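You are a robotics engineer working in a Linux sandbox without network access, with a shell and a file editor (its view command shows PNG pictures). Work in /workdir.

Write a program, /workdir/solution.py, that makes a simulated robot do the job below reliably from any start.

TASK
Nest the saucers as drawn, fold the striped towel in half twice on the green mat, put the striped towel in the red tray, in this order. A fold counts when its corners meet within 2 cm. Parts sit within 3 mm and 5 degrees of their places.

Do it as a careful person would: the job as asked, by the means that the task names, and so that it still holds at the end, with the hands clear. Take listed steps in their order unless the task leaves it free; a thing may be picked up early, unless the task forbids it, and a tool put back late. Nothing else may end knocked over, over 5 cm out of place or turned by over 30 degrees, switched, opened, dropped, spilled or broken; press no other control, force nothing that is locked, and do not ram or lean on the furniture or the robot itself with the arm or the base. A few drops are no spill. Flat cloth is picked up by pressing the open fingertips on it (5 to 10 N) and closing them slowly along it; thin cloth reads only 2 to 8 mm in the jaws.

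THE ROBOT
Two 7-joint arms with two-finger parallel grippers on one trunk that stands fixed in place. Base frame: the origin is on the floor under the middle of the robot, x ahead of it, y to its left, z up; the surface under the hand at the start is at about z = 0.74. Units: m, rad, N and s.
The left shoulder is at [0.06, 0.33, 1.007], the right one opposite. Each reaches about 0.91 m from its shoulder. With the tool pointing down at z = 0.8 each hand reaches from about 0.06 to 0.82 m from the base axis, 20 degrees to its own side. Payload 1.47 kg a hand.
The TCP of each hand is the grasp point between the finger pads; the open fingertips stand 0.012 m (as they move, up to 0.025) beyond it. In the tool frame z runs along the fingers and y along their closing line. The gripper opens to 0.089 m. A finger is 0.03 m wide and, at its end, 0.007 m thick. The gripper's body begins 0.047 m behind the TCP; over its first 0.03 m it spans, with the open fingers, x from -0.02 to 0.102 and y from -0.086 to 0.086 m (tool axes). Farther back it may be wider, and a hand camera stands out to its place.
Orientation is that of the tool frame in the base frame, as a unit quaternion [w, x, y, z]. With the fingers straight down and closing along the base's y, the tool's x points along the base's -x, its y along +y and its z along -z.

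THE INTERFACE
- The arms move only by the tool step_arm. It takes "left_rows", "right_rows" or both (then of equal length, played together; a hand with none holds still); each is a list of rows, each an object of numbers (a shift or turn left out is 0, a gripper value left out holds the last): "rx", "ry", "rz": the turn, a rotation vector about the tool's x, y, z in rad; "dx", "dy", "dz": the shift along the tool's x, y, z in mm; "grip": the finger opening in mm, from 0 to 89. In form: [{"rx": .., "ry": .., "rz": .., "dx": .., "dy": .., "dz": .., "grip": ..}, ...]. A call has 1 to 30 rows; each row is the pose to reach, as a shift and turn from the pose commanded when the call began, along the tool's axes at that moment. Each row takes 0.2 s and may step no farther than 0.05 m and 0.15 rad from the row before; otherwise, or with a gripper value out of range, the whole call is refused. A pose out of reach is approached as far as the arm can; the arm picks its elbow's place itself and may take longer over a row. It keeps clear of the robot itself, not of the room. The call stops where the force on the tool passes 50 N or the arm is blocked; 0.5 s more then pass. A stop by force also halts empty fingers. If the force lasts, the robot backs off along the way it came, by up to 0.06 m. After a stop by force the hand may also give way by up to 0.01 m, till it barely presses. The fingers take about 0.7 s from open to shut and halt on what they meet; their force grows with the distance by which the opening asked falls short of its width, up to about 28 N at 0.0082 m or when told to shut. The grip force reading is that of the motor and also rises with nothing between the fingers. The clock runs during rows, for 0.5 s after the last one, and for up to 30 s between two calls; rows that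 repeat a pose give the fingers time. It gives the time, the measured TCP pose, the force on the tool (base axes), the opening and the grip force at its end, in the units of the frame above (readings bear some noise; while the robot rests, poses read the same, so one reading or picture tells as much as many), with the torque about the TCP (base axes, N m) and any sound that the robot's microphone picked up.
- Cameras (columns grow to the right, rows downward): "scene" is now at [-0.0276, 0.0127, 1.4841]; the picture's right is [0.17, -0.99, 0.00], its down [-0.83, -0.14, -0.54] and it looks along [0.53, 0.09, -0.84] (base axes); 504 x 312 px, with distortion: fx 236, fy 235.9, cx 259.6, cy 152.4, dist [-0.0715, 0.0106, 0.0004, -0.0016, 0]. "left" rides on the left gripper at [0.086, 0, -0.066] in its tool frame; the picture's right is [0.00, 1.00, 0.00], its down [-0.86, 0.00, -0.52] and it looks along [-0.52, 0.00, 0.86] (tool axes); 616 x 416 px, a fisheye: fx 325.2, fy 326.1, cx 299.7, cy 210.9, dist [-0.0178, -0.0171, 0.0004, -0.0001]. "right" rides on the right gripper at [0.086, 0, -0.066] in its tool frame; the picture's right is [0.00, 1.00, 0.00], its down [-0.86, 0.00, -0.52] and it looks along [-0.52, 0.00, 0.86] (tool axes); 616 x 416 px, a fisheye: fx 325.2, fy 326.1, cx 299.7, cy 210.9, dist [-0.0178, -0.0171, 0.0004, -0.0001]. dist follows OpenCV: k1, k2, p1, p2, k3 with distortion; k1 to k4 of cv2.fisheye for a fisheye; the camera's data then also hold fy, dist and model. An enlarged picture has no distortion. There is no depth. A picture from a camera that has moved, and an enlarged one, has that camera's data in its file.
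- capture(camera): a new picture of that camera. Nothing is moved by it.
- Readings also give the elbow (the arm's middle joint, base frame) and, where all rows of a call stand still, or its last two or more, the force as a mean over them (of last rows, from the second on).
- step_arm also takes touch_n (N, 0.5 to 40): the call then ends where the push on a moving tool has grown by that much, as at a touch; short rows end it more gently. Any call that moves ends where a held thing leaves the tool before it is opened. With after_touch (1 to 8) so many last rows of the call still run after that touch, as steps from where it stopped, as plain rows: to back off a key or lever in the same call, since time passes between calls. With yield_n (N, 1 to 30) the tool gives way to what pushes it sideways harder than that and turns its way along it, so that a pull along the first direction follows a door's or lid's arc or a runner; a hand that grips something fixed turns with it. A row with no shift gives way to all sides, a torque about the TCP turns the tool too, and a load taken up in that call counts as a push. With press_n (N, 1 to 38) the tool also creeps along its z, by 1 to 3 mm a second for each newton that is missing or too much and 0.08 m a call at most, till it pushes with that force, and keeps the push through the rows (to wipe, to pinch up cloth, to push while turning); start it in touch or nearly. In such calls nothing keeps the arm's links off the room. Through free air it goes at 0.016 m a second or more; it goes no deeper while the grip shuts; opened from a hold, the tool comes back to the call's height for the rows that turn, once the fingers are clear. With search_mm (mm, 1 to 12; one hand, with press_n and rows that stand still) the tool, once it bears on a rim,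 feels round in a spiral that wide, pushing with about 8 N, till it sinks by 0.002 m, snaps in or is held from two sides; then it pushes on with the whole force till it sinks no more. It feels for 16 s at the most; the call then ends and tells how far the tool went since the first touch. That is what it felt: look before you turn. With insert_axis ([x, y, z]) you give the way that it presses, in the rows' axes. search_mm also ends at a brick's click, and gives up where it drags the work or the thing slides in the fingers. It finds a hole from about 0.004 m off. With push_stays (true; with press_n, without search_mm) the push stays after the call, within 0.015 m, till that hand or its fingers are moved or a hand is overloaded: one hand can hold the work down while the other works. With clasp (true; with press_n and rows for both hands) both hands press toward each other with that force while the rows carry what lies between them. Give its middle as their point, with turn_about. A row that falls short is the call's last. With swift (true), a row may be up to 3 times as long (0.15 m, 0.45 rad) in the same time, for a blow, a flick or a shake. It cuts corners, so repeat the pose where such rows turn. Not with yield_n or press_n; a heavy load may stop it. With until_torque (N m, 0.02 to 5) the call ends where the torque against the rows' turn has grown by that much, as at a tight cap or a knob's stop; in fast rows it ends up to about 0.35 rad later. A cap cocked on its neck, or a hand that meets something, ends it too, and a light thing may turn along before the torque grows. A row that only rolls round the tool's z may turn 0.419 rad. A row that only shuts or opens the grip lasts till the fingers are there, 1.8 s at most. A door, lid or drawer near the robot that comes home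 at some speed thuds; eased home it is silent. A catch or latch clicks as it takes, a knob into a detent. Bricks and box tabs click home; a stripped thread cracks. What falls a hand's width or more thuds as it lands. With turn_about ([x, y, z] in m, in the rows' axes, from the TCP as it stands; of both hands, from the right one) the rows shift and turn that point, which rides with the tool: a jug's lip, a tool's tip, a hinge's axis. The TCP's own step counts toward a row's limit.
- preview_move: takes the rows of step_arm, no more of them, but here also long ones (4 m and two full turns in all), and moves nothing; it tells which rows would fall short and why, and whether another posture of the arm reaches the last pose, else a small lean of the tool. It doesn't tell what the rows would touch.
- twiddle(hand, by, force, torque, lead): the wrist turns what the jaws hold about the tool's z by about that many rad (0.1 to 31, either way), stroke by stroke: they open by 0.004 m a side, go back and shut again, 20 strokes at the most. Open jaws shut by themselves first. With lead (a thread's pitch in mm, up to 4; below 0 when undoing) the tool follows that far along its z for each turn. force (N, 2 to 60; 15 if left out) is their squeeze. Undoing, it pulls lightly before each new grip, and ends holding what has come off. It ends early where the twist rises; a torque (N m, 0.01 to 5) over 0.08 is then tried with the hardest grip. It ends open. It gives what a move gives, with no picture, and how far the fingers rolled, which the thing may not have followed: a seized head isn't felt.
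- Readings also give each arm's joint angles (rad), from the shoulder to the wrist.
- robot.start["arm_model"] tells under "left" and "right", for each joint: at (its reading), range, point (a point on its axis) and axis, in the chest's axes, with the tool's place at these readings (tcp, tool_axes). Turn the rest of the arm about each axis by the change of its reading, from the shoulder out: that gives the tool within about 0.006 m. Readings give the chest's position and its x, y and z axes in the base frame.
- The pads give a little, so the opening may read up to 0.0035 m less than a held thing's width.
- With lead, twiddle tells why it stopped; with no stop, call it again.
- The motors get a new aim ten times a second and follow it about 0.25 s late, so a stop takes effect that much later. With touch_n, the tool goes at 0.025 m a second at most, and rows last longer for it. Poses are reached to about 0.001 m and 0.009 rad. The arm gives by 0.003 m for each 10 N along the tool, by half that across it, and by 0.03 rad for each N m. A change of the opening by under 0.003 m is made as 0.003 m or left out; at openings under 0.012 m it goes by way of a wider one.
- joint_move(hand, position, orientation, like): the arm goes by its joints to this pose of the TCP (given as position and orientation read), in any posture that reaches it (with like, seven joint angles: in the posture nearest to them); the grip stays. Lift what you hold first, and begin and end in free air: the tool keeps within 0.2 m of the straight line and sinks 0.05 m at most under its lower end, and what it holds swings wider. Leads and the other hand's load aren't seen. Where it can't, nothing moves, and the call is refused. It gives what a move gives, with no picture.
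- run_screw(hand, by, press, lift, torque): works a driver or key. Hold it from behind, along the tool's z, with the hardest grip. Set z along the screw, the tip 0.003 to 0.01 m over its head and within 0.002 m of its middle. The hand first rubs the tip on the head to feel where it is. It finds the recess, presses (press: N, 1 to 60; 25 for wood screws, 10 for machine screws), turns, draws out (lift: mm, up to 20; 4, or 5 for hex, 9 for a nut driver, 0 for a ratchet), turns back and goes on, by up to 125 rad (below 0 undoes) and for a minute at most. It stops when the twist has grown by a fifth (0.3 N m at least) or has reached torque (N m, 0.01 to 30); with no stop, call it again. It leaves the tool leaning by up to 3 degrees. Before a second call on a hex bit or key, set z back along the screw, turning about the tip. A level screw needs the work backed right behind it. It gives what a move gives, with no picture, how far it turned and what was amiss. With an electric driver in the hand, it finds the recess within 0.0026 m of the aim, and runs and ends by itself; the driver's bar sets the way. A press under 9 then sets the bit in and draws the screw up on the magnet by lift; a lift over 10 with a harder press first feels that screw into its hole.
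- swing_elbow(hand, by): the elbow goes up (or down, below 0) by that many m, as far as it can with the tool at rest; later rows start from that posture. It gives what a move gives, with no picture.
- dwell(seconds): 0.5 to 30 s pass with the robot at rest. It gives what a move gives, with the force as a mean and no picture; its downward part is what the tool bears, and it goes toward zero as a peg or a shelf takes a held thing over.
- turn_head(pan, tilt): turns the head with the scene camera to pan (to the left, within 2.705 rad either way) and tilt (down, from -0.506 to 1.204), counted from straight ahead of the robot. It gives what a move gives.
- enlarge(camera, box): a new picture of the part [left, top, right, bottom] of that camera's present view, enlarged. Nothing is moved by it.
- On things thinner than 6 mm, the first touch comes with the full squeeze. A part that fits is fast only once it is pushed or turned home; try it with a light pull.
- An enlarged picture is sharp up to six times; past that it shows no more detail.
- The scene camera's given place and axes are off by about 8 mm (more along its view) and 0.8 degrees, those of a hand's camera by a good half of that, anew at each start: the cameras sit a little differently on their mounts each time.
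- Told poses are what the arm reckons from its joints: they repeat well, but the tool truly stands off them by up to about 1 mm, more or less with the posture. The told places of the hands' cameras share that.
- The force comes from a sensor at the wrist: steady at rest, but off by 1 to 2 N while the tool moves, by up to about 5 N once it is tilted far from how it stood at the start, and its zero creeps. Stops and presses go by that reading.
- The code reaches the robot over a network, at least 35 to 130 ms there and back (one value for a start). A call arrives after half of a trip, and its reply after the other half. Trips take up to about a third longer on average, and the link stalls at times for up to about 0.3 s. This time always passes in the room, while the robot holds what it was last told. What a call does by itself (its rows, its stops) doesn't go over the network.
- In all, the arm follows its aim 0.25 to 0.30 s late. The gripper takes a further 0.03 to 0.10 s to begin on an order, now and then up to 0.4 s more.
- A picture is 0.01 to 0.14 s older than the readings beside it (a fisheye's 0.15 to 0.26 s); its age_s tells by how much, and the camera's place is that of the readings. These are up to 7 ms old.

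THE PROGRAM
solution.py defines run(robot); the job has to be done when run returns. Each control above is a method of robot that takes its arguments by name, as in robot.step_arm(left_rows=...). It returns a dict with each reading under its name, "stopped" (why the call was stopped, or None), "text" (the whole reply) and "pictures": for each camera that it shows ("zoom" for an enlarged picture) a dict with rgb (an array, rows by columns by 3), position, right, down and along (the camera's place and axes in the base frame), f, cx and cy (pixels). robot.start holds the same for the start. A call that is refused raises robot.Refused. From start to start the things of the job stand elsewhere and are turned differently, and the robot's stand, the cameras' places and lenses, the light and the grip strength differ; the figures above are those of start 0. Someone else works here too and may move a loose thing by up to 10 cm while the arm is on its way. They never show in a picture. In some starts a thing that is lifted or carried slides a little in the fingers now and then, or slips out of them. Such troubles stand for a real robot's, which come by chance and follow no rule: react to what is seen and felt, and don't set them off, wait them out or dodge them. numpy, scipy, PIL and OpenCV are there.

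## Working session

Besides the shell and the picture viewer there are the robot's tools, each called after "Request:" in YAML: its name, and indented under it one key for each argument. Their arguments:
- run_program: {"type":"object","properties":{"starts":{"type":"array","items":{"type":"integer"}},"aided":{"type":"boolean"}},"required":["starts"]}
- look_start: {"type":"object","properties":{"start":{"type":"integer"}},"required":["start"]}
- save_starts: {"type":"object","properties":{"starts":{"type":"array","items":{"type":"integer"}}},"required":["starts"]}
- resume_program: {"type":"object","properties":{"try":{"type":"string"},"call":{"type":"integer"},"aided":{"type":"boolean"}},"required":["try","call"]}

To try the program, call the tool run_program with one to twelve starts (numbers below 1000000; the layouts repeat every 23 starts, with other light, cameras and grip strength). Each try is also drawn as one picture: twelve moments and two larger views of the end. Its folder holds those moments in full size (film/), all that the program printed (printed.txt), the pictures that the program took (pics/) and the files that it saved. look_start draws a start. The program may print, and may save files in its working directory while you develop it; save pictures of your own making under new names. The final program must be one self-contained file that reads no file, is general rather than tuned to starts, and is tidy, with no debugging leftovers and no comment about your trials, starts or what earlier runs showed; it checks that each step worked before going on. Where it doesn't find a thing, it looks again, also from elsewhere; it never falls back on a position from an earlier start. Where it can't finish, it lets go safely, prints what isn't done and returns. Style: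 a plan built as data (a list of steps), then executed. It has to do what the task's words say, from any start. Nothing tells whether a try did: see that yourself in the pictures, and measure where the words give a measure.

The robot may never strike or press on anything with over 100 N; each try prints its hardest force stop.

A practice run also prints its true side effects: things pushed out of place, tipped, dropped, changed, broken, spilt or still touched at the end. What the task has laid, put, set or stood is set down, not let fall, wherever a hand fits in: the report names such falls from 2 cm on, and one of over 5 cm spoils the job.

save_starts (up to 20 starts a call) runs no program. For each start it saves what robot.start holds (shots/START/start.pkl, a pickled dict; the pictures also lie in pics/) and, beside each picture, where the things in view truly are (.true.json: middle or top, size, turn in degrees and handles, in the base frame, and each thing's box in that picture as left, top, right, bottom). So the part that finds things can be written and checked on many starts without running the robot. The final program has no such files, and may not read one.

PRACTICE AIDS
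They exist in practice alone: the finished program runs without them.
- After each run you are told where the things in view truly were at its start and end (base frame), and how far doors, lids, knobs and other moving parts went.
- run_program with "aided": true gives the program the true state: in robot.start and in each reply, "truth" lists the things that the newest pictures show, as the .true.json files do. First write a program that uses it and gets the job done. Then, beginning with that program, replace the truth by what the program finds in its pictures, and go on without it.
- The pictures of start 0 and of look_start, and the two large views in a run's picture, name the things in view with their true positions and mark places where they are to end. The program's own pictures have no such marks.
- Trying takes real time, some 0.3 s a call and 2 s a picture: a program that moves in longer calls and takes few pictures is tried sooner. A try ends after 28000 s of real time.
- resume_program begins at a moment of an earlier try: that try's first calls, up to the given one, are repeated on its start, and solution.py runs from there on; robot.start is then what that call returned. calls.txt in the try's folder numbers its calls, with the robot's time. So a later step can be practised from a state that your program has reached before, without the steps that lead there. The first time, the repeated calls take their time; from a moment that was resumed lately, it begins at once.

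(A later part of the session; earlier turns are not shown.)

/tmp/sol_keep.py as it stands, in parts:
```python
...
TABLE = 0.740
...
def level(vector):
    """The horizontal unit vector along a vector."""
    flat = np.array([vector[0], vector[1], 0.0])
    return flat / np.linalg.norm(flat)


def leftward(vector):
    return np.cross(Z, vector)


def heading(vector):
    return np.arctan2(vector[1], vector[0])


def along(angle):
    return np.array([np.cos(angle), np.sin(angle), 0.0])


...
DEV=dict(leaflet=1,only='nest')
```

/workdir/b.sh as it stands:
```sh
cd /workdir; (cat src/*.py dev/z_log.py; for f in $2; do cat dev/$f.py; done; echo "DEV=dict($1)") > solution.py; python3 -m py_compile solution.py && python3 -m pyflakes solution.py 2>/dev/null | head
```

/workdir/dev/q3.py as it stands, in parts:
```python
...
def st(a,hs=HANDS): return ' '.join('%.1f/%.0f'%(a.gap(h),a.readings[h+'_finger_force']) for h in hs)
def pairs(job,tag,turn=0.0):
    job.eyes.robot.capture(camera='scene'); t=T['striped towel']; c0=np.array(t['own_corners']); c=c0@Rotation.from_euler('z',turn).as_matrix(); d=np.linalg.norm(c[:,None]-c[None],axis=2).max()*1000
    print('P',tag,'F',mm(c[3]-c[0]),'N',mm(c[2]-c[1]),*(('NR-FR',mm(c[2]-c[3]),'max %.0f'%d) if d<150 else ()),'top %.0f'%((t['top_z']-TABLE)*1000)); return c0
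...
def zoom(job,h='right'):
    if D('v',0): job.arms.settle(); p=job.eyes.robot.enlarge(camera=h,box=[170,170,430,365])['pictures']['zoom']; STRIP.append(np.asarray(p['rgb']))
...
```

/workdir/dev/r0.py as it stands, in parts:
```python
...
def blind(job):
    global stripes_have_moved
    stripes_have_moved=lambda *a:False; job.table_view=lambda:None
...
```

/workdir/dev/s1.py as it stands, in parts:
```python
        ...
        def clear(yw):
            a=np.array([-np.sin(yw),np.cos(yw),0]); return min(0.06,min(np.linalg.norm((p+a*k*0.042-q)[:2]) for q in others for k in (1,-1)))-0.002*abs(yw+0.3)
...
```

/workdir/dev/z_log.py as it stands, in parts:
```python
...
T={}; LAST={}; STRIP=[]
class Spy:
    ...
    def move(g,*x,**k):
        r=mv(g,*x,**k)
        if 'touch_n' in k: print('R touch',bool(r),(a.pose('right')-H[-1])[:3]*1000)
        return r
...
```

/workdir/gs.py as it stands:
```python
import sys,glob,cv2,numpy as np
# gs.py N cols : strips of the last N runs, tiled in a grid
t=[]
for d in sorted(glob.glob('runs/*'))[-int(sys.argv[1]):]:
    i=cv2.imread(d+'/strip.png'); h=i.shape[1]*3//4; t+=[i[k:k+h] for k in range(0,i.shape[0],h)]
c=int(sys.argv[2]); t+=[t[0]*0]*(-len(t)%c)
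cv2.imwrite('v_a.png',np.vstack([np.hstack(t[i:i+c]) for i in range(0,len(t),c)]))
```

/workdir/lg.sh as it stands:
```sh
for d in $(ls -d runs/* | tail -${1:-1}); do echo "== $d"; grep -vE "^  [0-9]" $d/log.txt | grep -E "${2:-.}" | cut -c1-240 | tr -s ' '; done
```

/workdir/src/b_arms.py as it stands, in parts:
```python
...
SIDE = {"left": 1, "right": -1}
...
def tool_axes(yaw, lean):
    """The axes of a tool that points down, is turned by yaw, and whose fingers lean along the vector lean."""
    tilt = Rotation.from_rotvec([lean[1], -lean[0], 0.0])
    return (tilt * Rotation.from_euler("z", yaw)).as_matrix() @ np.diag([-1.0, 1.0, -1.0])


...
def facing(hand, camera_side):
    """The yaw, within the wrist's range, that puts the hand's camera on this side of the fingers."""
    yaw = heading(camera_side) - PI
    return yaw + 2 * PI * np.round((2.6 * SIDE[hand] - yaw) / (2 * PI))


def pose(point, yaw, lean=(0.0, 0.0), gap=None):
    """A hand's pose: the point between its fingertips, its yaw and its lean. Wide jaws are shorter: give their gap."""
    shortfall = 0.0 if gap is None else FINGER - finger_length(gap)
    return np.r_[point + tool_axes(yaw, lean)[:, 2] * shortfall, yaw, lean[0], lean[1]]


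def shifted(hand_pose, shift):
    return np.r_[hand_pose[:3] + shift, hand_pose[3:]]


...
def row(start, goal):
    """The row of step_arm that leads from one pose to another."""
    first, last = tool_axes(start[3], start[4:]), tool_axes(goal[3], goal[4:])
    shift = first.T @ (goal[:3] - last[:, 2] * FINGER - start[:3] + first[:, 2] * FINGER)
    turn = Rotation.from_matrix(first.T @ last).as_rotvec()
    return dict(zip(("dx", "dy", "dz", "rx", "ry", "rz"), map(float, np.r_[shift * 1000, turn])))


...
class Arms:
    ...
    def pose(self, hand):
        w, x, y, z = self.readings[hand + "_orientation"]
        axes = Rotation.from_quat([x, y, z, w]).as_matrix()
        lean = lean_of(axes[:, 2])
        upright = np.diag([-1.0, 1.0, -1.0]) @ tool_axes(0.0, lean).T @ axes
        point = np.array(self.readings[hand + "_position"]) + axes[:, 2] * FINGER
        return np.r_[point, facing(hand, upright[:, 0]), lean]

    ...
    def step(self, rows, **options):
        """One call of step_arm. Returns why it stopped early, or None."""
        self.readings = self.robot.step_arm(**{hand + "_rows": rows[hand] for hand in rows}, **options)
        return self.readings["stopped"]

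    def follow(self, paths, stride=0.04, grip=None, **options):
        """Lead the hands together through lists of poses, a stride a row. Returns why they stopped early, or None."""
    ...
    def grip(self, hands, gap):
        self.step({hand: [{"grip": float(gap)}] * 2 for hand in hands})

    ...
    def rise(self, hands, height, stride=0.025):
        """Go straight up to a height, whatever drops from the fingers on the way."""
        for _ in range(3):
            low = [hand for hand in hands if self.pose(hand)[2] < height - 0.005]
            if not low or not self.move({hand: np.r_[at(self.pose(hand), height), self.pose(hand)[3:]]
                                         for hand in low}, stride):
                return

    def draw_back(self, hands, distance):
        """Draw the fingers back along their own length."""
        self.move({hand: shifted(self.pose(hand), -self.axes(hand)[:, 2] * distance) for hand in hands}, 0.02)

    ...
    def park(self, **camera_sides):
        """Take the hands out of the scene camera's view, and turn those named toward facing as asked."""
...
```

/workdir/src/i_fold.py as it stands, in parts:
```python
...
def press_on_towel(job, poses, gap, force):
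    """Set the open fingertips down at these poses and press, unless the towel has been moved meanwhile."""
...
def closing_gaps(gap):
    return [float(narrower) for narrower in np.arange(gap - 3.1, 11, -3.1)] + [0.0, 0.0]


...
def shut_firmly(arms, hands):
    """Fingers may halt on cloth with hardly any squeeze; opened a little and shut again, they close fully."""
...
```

Request:
resume_program:
  try: "135_start2"
  call: 77
  aided: true

```text
start 2: the program ran to its end; ended at 242 s after 72 calls; force stops 0; side effects: none; picture: runs/137_start2/film.png
truly, at the start (base frame, m): blue mixing saucer middle [0.295, -0.347, 0.755], turned -71.0 degrees; green mixing saucer middle [0.503, -0.18, 0.755], turned 83.0 degrees; yellow mixing saucer middle [0.405, -0.156, 0.755], turned 110.0 degrees; orange mixing saucer middle [0.593, -0.335, 0.755], turned 157.0 degrees; red mixing saucer middle [0.43, -0.354, 0.755], turned -104.0 degrees; saucer lid middle [0.279, -0.161, 0.759], turned 6.0 degrees; striped towel middle [0.371, 0.467, 0.732], its own corners [[0.49, 0.613, 0.635], [0.198, 0.625, 0.682], [0.258, 0.246, 0.742], [0.553, 0.295, 0.744]], 86% lying open; green mat top [0.475, 0.1, 0.74], turned -90.0 degrees; linen tray top [0.675, 0.475, 0.744], turned -90.0 degrees; saucer board middle [0.475, -0.255, 0.743], turned -90.0 degrees; saucer stand middle [0.605, -0.207, 0.753], turned -90.0 degrees; red tray middle [0.675, 0.475, 0.752], turned -90.0 degrees
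truly, at the end (base frame, m): blue mixing saucer middle [0.295, -0.347, 0.755], turned -71.0 degrees; green mixing saucer middle [0.503, -0.18, 0.755], turned 83.0 degrees; yellow mixing saucer middle [0.405, -0.156, 0.755], turned 110.0 degrees; orange mixing saucer middle [0.593, -0.335, 0.755], turned 157.0 degrees; red mixing saucer middle [0.43, -0.354, 0.755], turned -104.0 degrees; saucer lid middle [0.279, -0.161, 0.759], turned 6.0 degrees; striped towel middle [0.655, 0.461, 0.75], its own corners [[0.733, 0.36, 0.779], [0.733, 0.379, 0.759], [0.753, 0.395, 0.748], [0.749, 0.383, 0.745]], 29% lying open; green mat top [0.475, 0.1, 0.74], turned -90.0 degrees; linen tray top [0.675, 0.475, 0.744], turned -90.0 degrees; saucer board middle [0.475, -0.255, 0.743], turned -90.0 degrees; red tray middle [0.675, 0.475, 0.752], turned -90.0 degrees; saucer stand middle [0.605, -0.207, 0.753], turned -90.0 degrees
```

```bash
cd /workdir && sh lg.sh 1 "^(P|END|CRASH|  +#)"; python3 gs.py 1 4
```

```text
== runs/137_start2
P tent F [-8,-1,5] N [-2,-5,2] top 26
P lifted 10.5/19 4.3/7 > 8.4/15 4.0/22 F [-27,-10,4] N [3,-8,2] top 82
P hang F [-16,-11,27] N [-5,-12,6] NR-FR [-39,4,-3] max 60 top 168
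P laid F [9,9,0] N [-3,10,0] NR-FR [6,-2,16] max 24 top 49
P fold2 F [9,9,0] N [-4,10,0] NR-FR [5,-2,16] max 24 top 25
P lifted F [7,9,0] N [-9,11,-2] NR-FR [-1,-2,14] max 22 top 57
P tow F [-37,15,0] N [-16,15,1] NR-FR [-7,-1,4] max 47 top 65
P tow F [-37,18,0] N [-16,16,0] NR-FR [-8,0,3] max 48 top 65
P tow F [-38,16,0] N [-18,16,0] NR-FR [-9,0,3] max 50 top 66
P tow F [-24,15,-34] N [-17,19,-12] NR-FR [-12,3,3] max 51 top 40
P tray 1.9/22 F [-23,16,-34] N [-16,20,-11] NR-FR [-12,4,3] max 51 top 39
```

View /workdir/v_a.png

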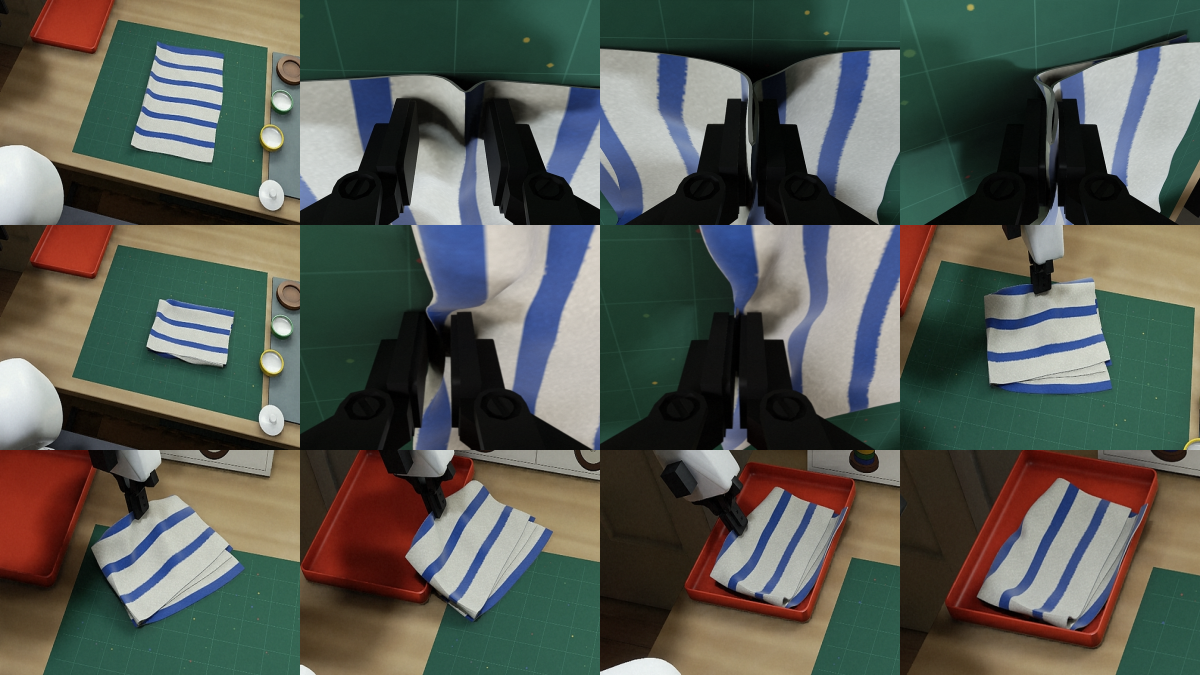

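```bash
cd /workdir && cat > dev/h4.py <<'E'
def D(k,v): return V.get(k,DEV.get(k,v))
V={}
def jaw(place,hand,inward,gap,lean,turn=0.0):
    d=along(heading(inward)+turn); yaw=facing(hand,leftward(d)*SIDE[hand]); ax=tool_axes(yaw,d*lean); across=ax[:,1]*np.sign(ax[:,1]@d)
    return pose(place+across*gap/2000,yaw,d*lean,gap)
def take(job,s,k='right'):
    a=job.arms; job.eyes.robot.capture(camera='scene'); c=np.array(T['striped towel']['own_corners']); c[:,2]=TABLE
    ahead=level(c[0]-c[1]); inw=leftward(ahead); F=D('F',8); g0,g1=D('g',(60,42)); L=D('lean',0.75); tn=D('turn',0.0)
    edge=(c[1]+c[2])/2*(1-s)+(c[0]+c[3])/2*s
    press_on_towel(job,{k:pose(edge+inw*D('ax',0.018)+Z*0.002,facing(k,-inw))},g0,F)
    a.step({k:[{'grip':x} for x in closing_gaps(g0) if x>=g1-1]},press_n=F)
    a.rise([k],TABLE+0.04,0.015); pairs(job,'tent %s'%V)
    if D('v',0)>1: a.move({k:pose(edge-inw*0.02+Z*0.03,facing(k,-inw),inw*0.5)}); zoom(job,k); a.move({k:pose(edge+Z*0.05,facing(k,-inw))})
    G=D('G',30); z=0.007*np.sin(L)+D('z',0.0)
    if tn: edge=edge+leftward(along(heading(inw)+tn))*np.sign(tn)*D('side',0.011)
    def J(x,h,g=G,turn=tn): return jaw(edge+inw*x+Z*(z+h),k,inw,g,L,turn)
    a.move({k:J(-0.01,0.04)},grip=G); a.move({k:J(-0.008,0.001)},0.015)
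    S=D('S',[(0.006,0),(0.014,0.005),(0.02,0.014)])
    a.follow({k:[J(x,h) for x,h in S]},0.004); f=a.readings[k+'_ft_force'][2]
    if D('v',0): zoom(job,k)
    x,h=S[-1]
    if tn: a.move({k:J(x,h,turn=0)},0.006)
    a.step({k:[dict(row(J(x,h,turn=0),J(x,h,max(q,5),0)),grip=q) for q in closing_gaps(G)]}); s=st(a,[k]); shut_firmly(a,[k])
    a.move({k:shifted(a.pose(k),Z*0.015)}); pairs(job,'   lifted '+s+' > '+st(a,[k]))
    if D('v',0): zoom(job,k)
    a.move({k:jaw(edge+inw*0.016+Z*0.012,k,inw,4,L)},0.01); a.grip([k],20); a.draw_back([k],0.05)
    a.move({k:pose(edge+Z*0.08,facing(k,-inw))})
def main(job):
    job.arms.park(right=-Y); blind(job); job.towel_view=None; pairs(job,'flat')
    for v,s in zip(DEV['L'],DEV.get('at',(0.5,0.25,0.75))): V.clear(); V.update(v); take(job,s)
    pairs(job,'end')
E
sh b.sh "$(cat dev/m2.txt),v=2,L=[{},dict(g=(45,31)),dict(g=(75,51))]" "r0 h4"
```

```text
(no output)
```

Request:
resume_program:
  try: "135_start2"
  call: 77
  aided: true

```text
start 2: the program ran to its end; ended at 268 s after 90 calls; force stops 0; side effects: none; picture: runs/138_start2/film.png
truly, at the start (base frame, m): blue mixing saucer middle [0.295, -0.347, 0.755], turned -71.0 degrees; green mixing saucer middle [0.503, -0.18, 0.755], turned 83.0 degrees; yellow mixing saucer middle [0.405, -0.156, 0.755], turned 110.0 degrees; orange mixing saucer middle [0.593, -0.335, 0.755], turned 157.0 degrees; red mixing saucer middle [0.43, -0.354, 0.755], turned -104.0 degrees; saucer lid middle [0.279, -0.161, 0.759], turned 6.0 degrees; striped towel middle [0.371, 0.467, 0.732], its own corners [[0.49, 0.613, 0.635], [0.198, 0.625, 0.682], [0.258, 0.246, 0.742], [0.553, 0.295, 0.744]], 86% lying open; green mat top [0.475, 0.1, 0.74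], turned -90.0 degrees; linen tray top [0.675, 0.475, 0.744], turned -90.0 degrees; saucer board middle [0.475, -0.255, 0.743], turned -90.0 degrees; saucer stand middle [0.605, -0.207, 0.753], turned -90.0 degrees; red tray middle [0.675, 0.475, 0.752], turned -90.0 degrees
truly, at the end (base frame, m): blue mixing saucer middle [0.295, -0.347, 0.755], turned -71.0 degrees; green mixing saucer middle [0.503, -0.18, 0.755], turned 83.0 degrees; yellow mixing saucer middle [0.405, -0.156, 0.755], turned 110.0 degrees; orange mixing saucer middle [0.593, -0.335, 0.755], turned 157.0 degrees; red mixing saucer middle [0.43, -0.354, 0.755], turned -104.0 degrees; saucer lid middle [0.279, -0.161, 0.759], turned 6.0 degrees; striped towel middle [0.471, 0.087, 0.743], its own corners [[0.608, -0.016, 0.741], [0.336, -0.013, 0.741], [0.336, -0.023, 0.743], [0.596, -0.018, 0.744]], 50% lying open; green mat top [0.475, 0.1, 0.74], turned -90.0 degrees; linen tray top [0.675, 0.475, 0.744], turned -90.0 degrees; saucer stand middle [0.605, -0.207, 0.753], turned -90.0 degrees; saucer board middle [0.475, -0.255, 0.743], turned -90.0 degrees; red tray middle [0.675, 0.475, 0.752], turned -90.0 degrees
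```

```bash
cd /workdir && sh lg.sh 1 "^(P|W|END|CRASH|  +#)"; python3 gs.py 1 3
```

```text
== runs/138_start2
W flat F [-3,1,5] N [-5,-4,3] NR-FR [-297,-4,-2] top 15
W tent {} F [-4,1,5] N [-4,-4,3] NR-FR [-278,-4,-2] top 22
W lifted 2.8/4 > 2.5/22 F [-14,-1,6] N [-4,-6,4] NR-FR [-268,-4,-2] top 49
W tent {'g': (45, 31)} F [-6,-1,5] N [-4,-6,3] NR-FR [-271,-3,-2] top 17
W lifted 8.4/20 > 8.4/20 F [-5,-1,5] N [8,-8,5] NR-FR [-262,-5,0] top 43
W tent {'g': (75, 51)} F [-3,-3,5] N [0,-10,2] NR-FR [-268,-4,-3] top 21
W lifted 1.9/21 > 1.9/22 F [-24,4,2] N [0,-10,3] NR-FR [-247,-11,1] top 48
W end F [-12,-2,3] N [0,-10,2] NR-FR [-260,-5,-1] top 19
```

View /workdir/v_a.png

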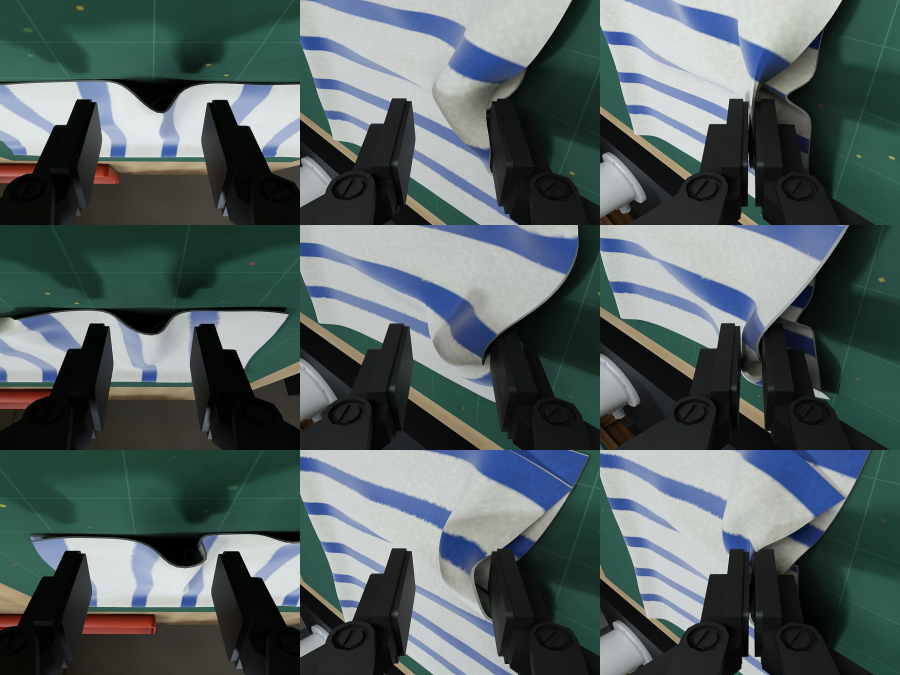

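```bash
cd /workdir; ls; ls dev src; cat b.sh; cat dev/m2.txt; cat src/i_fold.py
```

```text
__pycache__
b.sh
dev
ed.py
gs.py
hz.py
hz2.py
last.sh
lg.sh
mont.py
pics
runs
sheet.py
shots
show.sh
sl.sh
solution.py
src
ss.py
st.py
start0
v.sh
v_a.png
v_b.png
dev:
cam.py
e1.py
e10.py
e11.py
e12.py
e13.py
e14.py
e15.py
e16.py
e17.py
e18.py
e19.py
e2.py
e20.py
e21.py
e22.py
e23.py
e24.py
e25.py
e26.py
e27.py
e28.py
e3.py
e30.py
e31.py
e32.py
e33.py
e34.py
e35.py
e36.py
e37.py
e38.py
e39.py
e4.py
e40.py
e41.py
e42.py
e43.py
e44.py
e45.py
e46.py
e47.py
e48.py
e5.py
e6.py
e7.py
e8.py
e9.py
h1.py
h2.py
h3.py
h4.py
lay.py
m10.txt
m16.txt
m2.txt
m24.txt
m7.txt
old_fold.py
p1.py
p2.py
p3.py
p4.py
p5.py
p6.py
p7.py
q.py
q2.py
q3.py
r0.py
rs.py
s1.py
sh1.py
t_bias.py
t_cand.py
tv.py
x0.py
x1.py
z_log.py

src:
a_head.py
b_arms.py
c_view.py
d_mat.py
e_round.py
f_towel.py
g_job.py
h_nest.py
i_fold.py
j_plan.py
cd /workdir; (cat src/*.py dev/z_log.py; for f in $2; do cat dev/$f.py; done; echo "DEV=dict($1)") > solution.py; python3 -m py_compile solution.py && python3 -m pyflakes solution.py 2>/dev/null | head
mat=[0.4737, 0.0993, 0.74],ang=0.0047,mounts={'right': [0.00034, -0.00352, -0.00654, -0.00823, -0.00176, -0.00823], 'scene': [0.00201, 0.00222, -0.02546, -0.01219, -0.0031, -0.0008], 'left': [0.0, 0.0, 0.0, 0.0, 0.0, 0.0]}
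# ---------------------------------------------------------------------------------------------- handling cloth

def see_towel(job, **camera_sides):
    """Park the hands, facing as asked, and find the towel."""
    job.arms.park(**camera_sides)
    job.towel_view = job.table_view()
    towel = find_towel(job.towel_view, job.mat)
    if towel is None:
        raise Trouble("the towel is not in sight")
    return towel


def press_on_towel(job, poses, gap, force):
    """Set the open fingertips down at these poses and press, unless the towel has been moved meanwhile."""
    arms = job.arms
    low = {}
    for hand, goal in poses.items():
        lean = within_reach(hand, goal)[4:]
        low[hand] = pose(goal[:3] + Z * (0.003 + 0.015 * np.linalg.norm(lean)), goal[3], lean, gap)
    arms.move({hand: shifted(goal, Z * 0.057) for hand, goal in low.items()}, grip=gap)
    arms.move({hand: shifted(goal, Z * 0.027) for hand, goal in low.items()}, 0.02)
    if stripes_have_moved(job.towel_view, job.table_view(), job.mat):
        raise Trouble("the towel has been moved")
    arms.move(low, 0.02)
    arms.press(poses, force)


def closing_gaps(gap):
    return [float(narrower) for narrower in np.arange(gap - 3.1, 11, -3.1)] + [0.0, 0.0]


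def check_cloth_held(arms, hands):
    if min(arms.gap(hand) for hand in hands) < 0.8:
        raise Trouble("the towel is not in the fingers")


def pinch(job, poses, gap, force):
    """Gather a pleat of flat cloth between the fingers."""
    press_on_towel(job, poses, gap, force)
    job.arms.step({hand: [{"grip": narrower} for narrower in closing_gaps(gap)] for hand in poses}, press_n=force)


def bite(job, holds, inward, gap, force, cant, most_lean):
    """Take an edge: one finger holds the cloth down while the other, lower by cant, ploughs in under it.

    holds gives for each hand the place of the inner finger and the yaw."""
    def jaws(place, yaw, opening):
        lean = inward[:2] * min(most_lean, cant * 1000 / (max(opening, 8) + 7))
        across = tool_axes(yaw, lean)[:, 1]
        return pose(place - across * np.sign(across @ inward) * max(opening, 6) / 2000, yaw, lean)

    first = {hand: jaws(place, yaw, gap) for hand, (place, yaw) in holds.items()}
    press_on_towel(job, {hand: np.r_[at(start, TABLE), start[3:]] for hand, start in first.items()}, gap, force)
    job.arms.step({hand: [dict(row(first[hand], jaws(place, yaw, narrower)), grip=narrower)
                          for narrower in closing_gaps(gap)] for hand, (place, yaw) in holds.items()}, press_n=force)


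def shut_firmly(arms, hands):
    """Fingers may halt on cloth with hardly any squeeze; opened a little and shut again, they close fully."""
    arms.settle()
    for _ in range(3):
        weak = [hand for hand in hands if arms.readings[hand + "_finger_force"] < 12]
        if weak:
            arms.step({hand: [{"grip": arms.gap(hand) + 3.1}, {"grip": 0.0}] for hand in weak})


def lift_cloth(arms, hands):
    shut_firmly(arms, hands)
    arms.move({hand: np.r_[at(arms.pose(hand), TABLE + 0.046), arms.pose(hand)[3:]] for hand in hands}, 0.01, grip=0)
    check_cloth_held(arms, hands)


def carry_cloth(arms, paths, stride):
    stopped = arms.follow(paths, stride)
    if stopped:
        raise Trouble(f"carrying the towel was stopped: {stopped}")
    check_cloth_held(arms, paths)


def carry_stages(arms, stages, stride):
    carry_cloth(arms, {hand: [stage[hand] for stage in stages] for hand in stages[0]}, stride)


# ---------------------------------------------------------------------------------------------- folding

def folding_place(mat):
    """Where the open towel lies wholly on the mat and best within reach of both hands."""
    return np.array([min(max(mat.centre[0] - 0.045, 0.45), mat.centre[0] + 0.04),
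                     np.clip(0.0, mat.centre[1] - 0.025, mat.centre[1] + 0.025), TABLE])


def lies_ready(towel, mat):
    """Whether the towel lies open, smooth and square at the folding place."""
    return (towel.misfit(TOWEL_DEPTH, TOWEL_WIDTH) < 0.007 and towel.left[1] > np.cos(0.07)
            and apart(towel.centre, folding_place(mat)) < 0.025)


def drag_in(job, towel):
    """Drag the towel onto the mat by the middle of its right edge."""
    arms = job.arms
    ahead = level(towel.far_right - towel.near_right)
    start = towel.far_right - ahead * TOWEL_DEPTH / 2 + leftward(ahead) * 0.03
    end = folding_place(job.mat) - Y * (TOWEL_WIDTH / 2 - 0.03)
    press_on_towel(job, {"right": pose(start + Z * 0.002, facing("right", leftward(ahead)))}, 89, 6)
    height = arms.pose("right")[2]
    for point in (start + (end - start) * [1, 0.55, 0], end):
        arms.move({"right": pose(at(point, height), facing("right", Y))}, 0.02, press_n=6)


def pull_edge(job, corners, outward, reach):
    """Press near two corners, and draw them taut to lie square, this far from the folding place."""
    arms = job.arms
    left = level(corners["left"] - corners["right"])
    inward = leftward(left) * (outward @ X)
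    press_on_towel(job, {hand: pose(corners[hand] + inward * 0.025 - left * SIDE[hand] * 0.035 + Z * 0.002,
                                    facing(hand, -left * SIDE[hand])) for hand in HANDS}, 20, 5)
    middle = folding_place(job.mat) + outward * (reach - 0.025)
    spare = max(0.0, (middle - (corners["left"] + corners["right"]) / 2) @ outward + 0.025)
    for short in (spare / 2, 0.0):
        arms.move({hand: pose(at(middle - outward * short + Y * SIDE[hand] * (TOWEL_WIDTH / 2 - 0.034),
                                 arms.pose(hand)[2]), facing(hand, -Y * SIDE[hand])) for hand in HANDS},
                  0.012, press_n=5)


def spread(job):
    """Bring the towel to the folding place, and draw it smooth by its far and its near corners."""
    towel = see_towel(job, left=-Y, right=Y)
    if towel.centre[1] - folding_place(job.mat)[1] > 0.06:
        drag_in(job, towel)
        towel = see_towel(job, left=-Y, right=Y)
    if not lies_ready(towel, job.mat):
        pull_edge(job, {"left": towel.far_left, "right": towel.far_right}, X, TOWEL_DEPTH / 2 + 0.035)
        towel = see_towel(job, left=-Y, right=Y)
        pull_edge(job, {"left": towel.near_left, "right": towel.near_right}, -X, TOWEL_DEPTH / 2)
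        if not lies_ready(see_towel(job, left=-X, right=X), job.mat):
            raise Trouble("the towel does not lie smooth on the mat")


def fold_across(job):
    """Lift the towel by its middle line till the halves hang together, and lay it down with the spine to the left."""
    arms = job.arms
    towel = see_towel(job, left=-X, right=X)
    ahead = -leftward(towel.left)
    far = (towel.far_left + towel.far_right) / 2 - ahead * 0.022
    near = (towel.near_left + towel.near_right) / 2 + ahead * 0.022
    pinch(job, {"right": pose(far + Z * 0.002, facing("right", ahead)),
                "left": pose(near + Z * 0.002, facing("left", -ahead))}, 44, 6)
    lift_cloth(arms, HANDS)
    dev_lifted(job)

    def line(y, height, lean):
        return {hand: pose(np.array([folding_place(job.mat)[0] + sign * apart(far, near) / 2, y, TABLE + height]),
                           facing(hand, X * sign), (0.0, -lean)) for hand, sign in (("right", 1), ("left", -1))}

    touchdown = max(min(-0.09, job.mat.centre[1] - 0.025), job.stack.centre[1] + 0.13)
    raised = {hand: np.r_[at(arms.pose(hand), TABLE + 0.15), arms.pose(hand)[3], 0.0, 0.0] for hand in HANDS}
    carry_stages(arms, [raised, line((towel.centre[1] + touchdown) / 2, 0.222, 0.0), line(touchdown, 0.222, 0.0)], 0.015)
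    carry_stages(arms, [line(touchdown + 0.01, 0.205, 0.0), line(touchdown + 0.21, 0.008, 0.3)], 0.012)
    arms.grip(HANDS, 25)
    arms.draw_back(HANDS, 0.07)
    if see_towel(job, left=Y, right=-Y).misfit(TOWEL_DEPTH, TOWEL_WIDTH / 2) > 0.03:
        raise Trouble("the first fold does not lie right")


def fold_ahead(job):
    """Lift both layers by their middle line, and lay them down with the new spine to the near side."""
    arms = job.arms
    towel = see_towel(job, left=Y, right=-Y)
    ahead = towel.ahead
    left = leftward(ahead)
    holds = {"left": (towel.far_left + towel.near_left) / 2 - left * 0.025,
             "right": (towel.far_right + towel.near_right) / 2 + left * 0.02}

    def line(forward, height, lean):
        return {hand: pose(holds[hand] + ahead * forward + Z * height, facing(hand, left * SIDE[hand]), ahead * lean)
                for hand in HANDS}

    pinch(job, line(0.0, 0.002, 0.0), 86, 8)
    lift_cloth(arms, HANDS)
    dev_lifted(job)
    carry_stages(arms, [line(0.0, 0.1, 0.0), line(0.04, 0.132, 0.0), line(0.09, 0.132, 0.0)], 0.015)
    carry_stages(arms, [line(0.08, 0.107, 0.0), line(-0.047, 0.012, 0.6)], 0.012)
    arms.grip(HANDS, 20)
    arms.draw_back(HANDS, 0.07)
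    if see_towel(job, left=X).misfit(TOWEL_DEPTH / 2, TOWEL_WIDTH / 2) > 0.035:
        raise Trouble("the second fold does not lie right")


def see_tray(job):
    tray = find_tray(job.eyes.enlarge(at(job.mat.point(0.2, 0.375), TRAY_RIM), 0.27, 0.25))
    if tray is None:
        raise Trouble("the red tray is not in sight")
    return tray


def towing_path(head, tail, way):
    """Points and headings of a thing that is drawn by its head along a way."""
    length, steps = apart(head, tail), []
    for goal in way:
        for head in np.linspace(head, goal, int(apart(head, goal) / 0.015) + 2)[1:]:
            steps.append((head, level(head - tail)))
            tail = head - steps[-1][1] * length
    return steps


def stow(job):
    """Draw the folded towel by its spine, like a sled, over the tray's near wall and lengthwise into the tray."""
    arms = job.arms
    towel = see_towel(job, left=X)
    tray = see_tray(job)
    side = level(towel.far_left - towel.near_left)
    forward = leftward(side)
    spine = (towel.far_left + towel.near_left) / 2
    bite(job, {"left": (spine - forward * 0.024, facing("left", side))}, -forward, 40, 9, 0.005, 0.18)
    lift_cloth(arms, ["left"])
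    head = at(arms.pose("left"), TABLE)
    way = [tray.point(-0.29, -0.05), tray.point(-0.22, 0.04), tray.point(-0.1, 0.03), tray.point(0.07, 0.0)]
    path = [pose(at(point, TABLE + 0.07), facing("left", -leftward(forward)), -forward * 0.2)
            for point, forward in towing_path(head, head - forward * 0.14, way)]
    last = pose(at(tray.point(0.10, 0.0), TABLE + 0.025), path[-1][3], path[-1][4:] * 2)
    carry_cloth(arms, {"left": path + [last]}, 0.02)
    arms.grip(["left"], 22)
    arms.draw_back(["left"], 0.08)
    arms.park()
```

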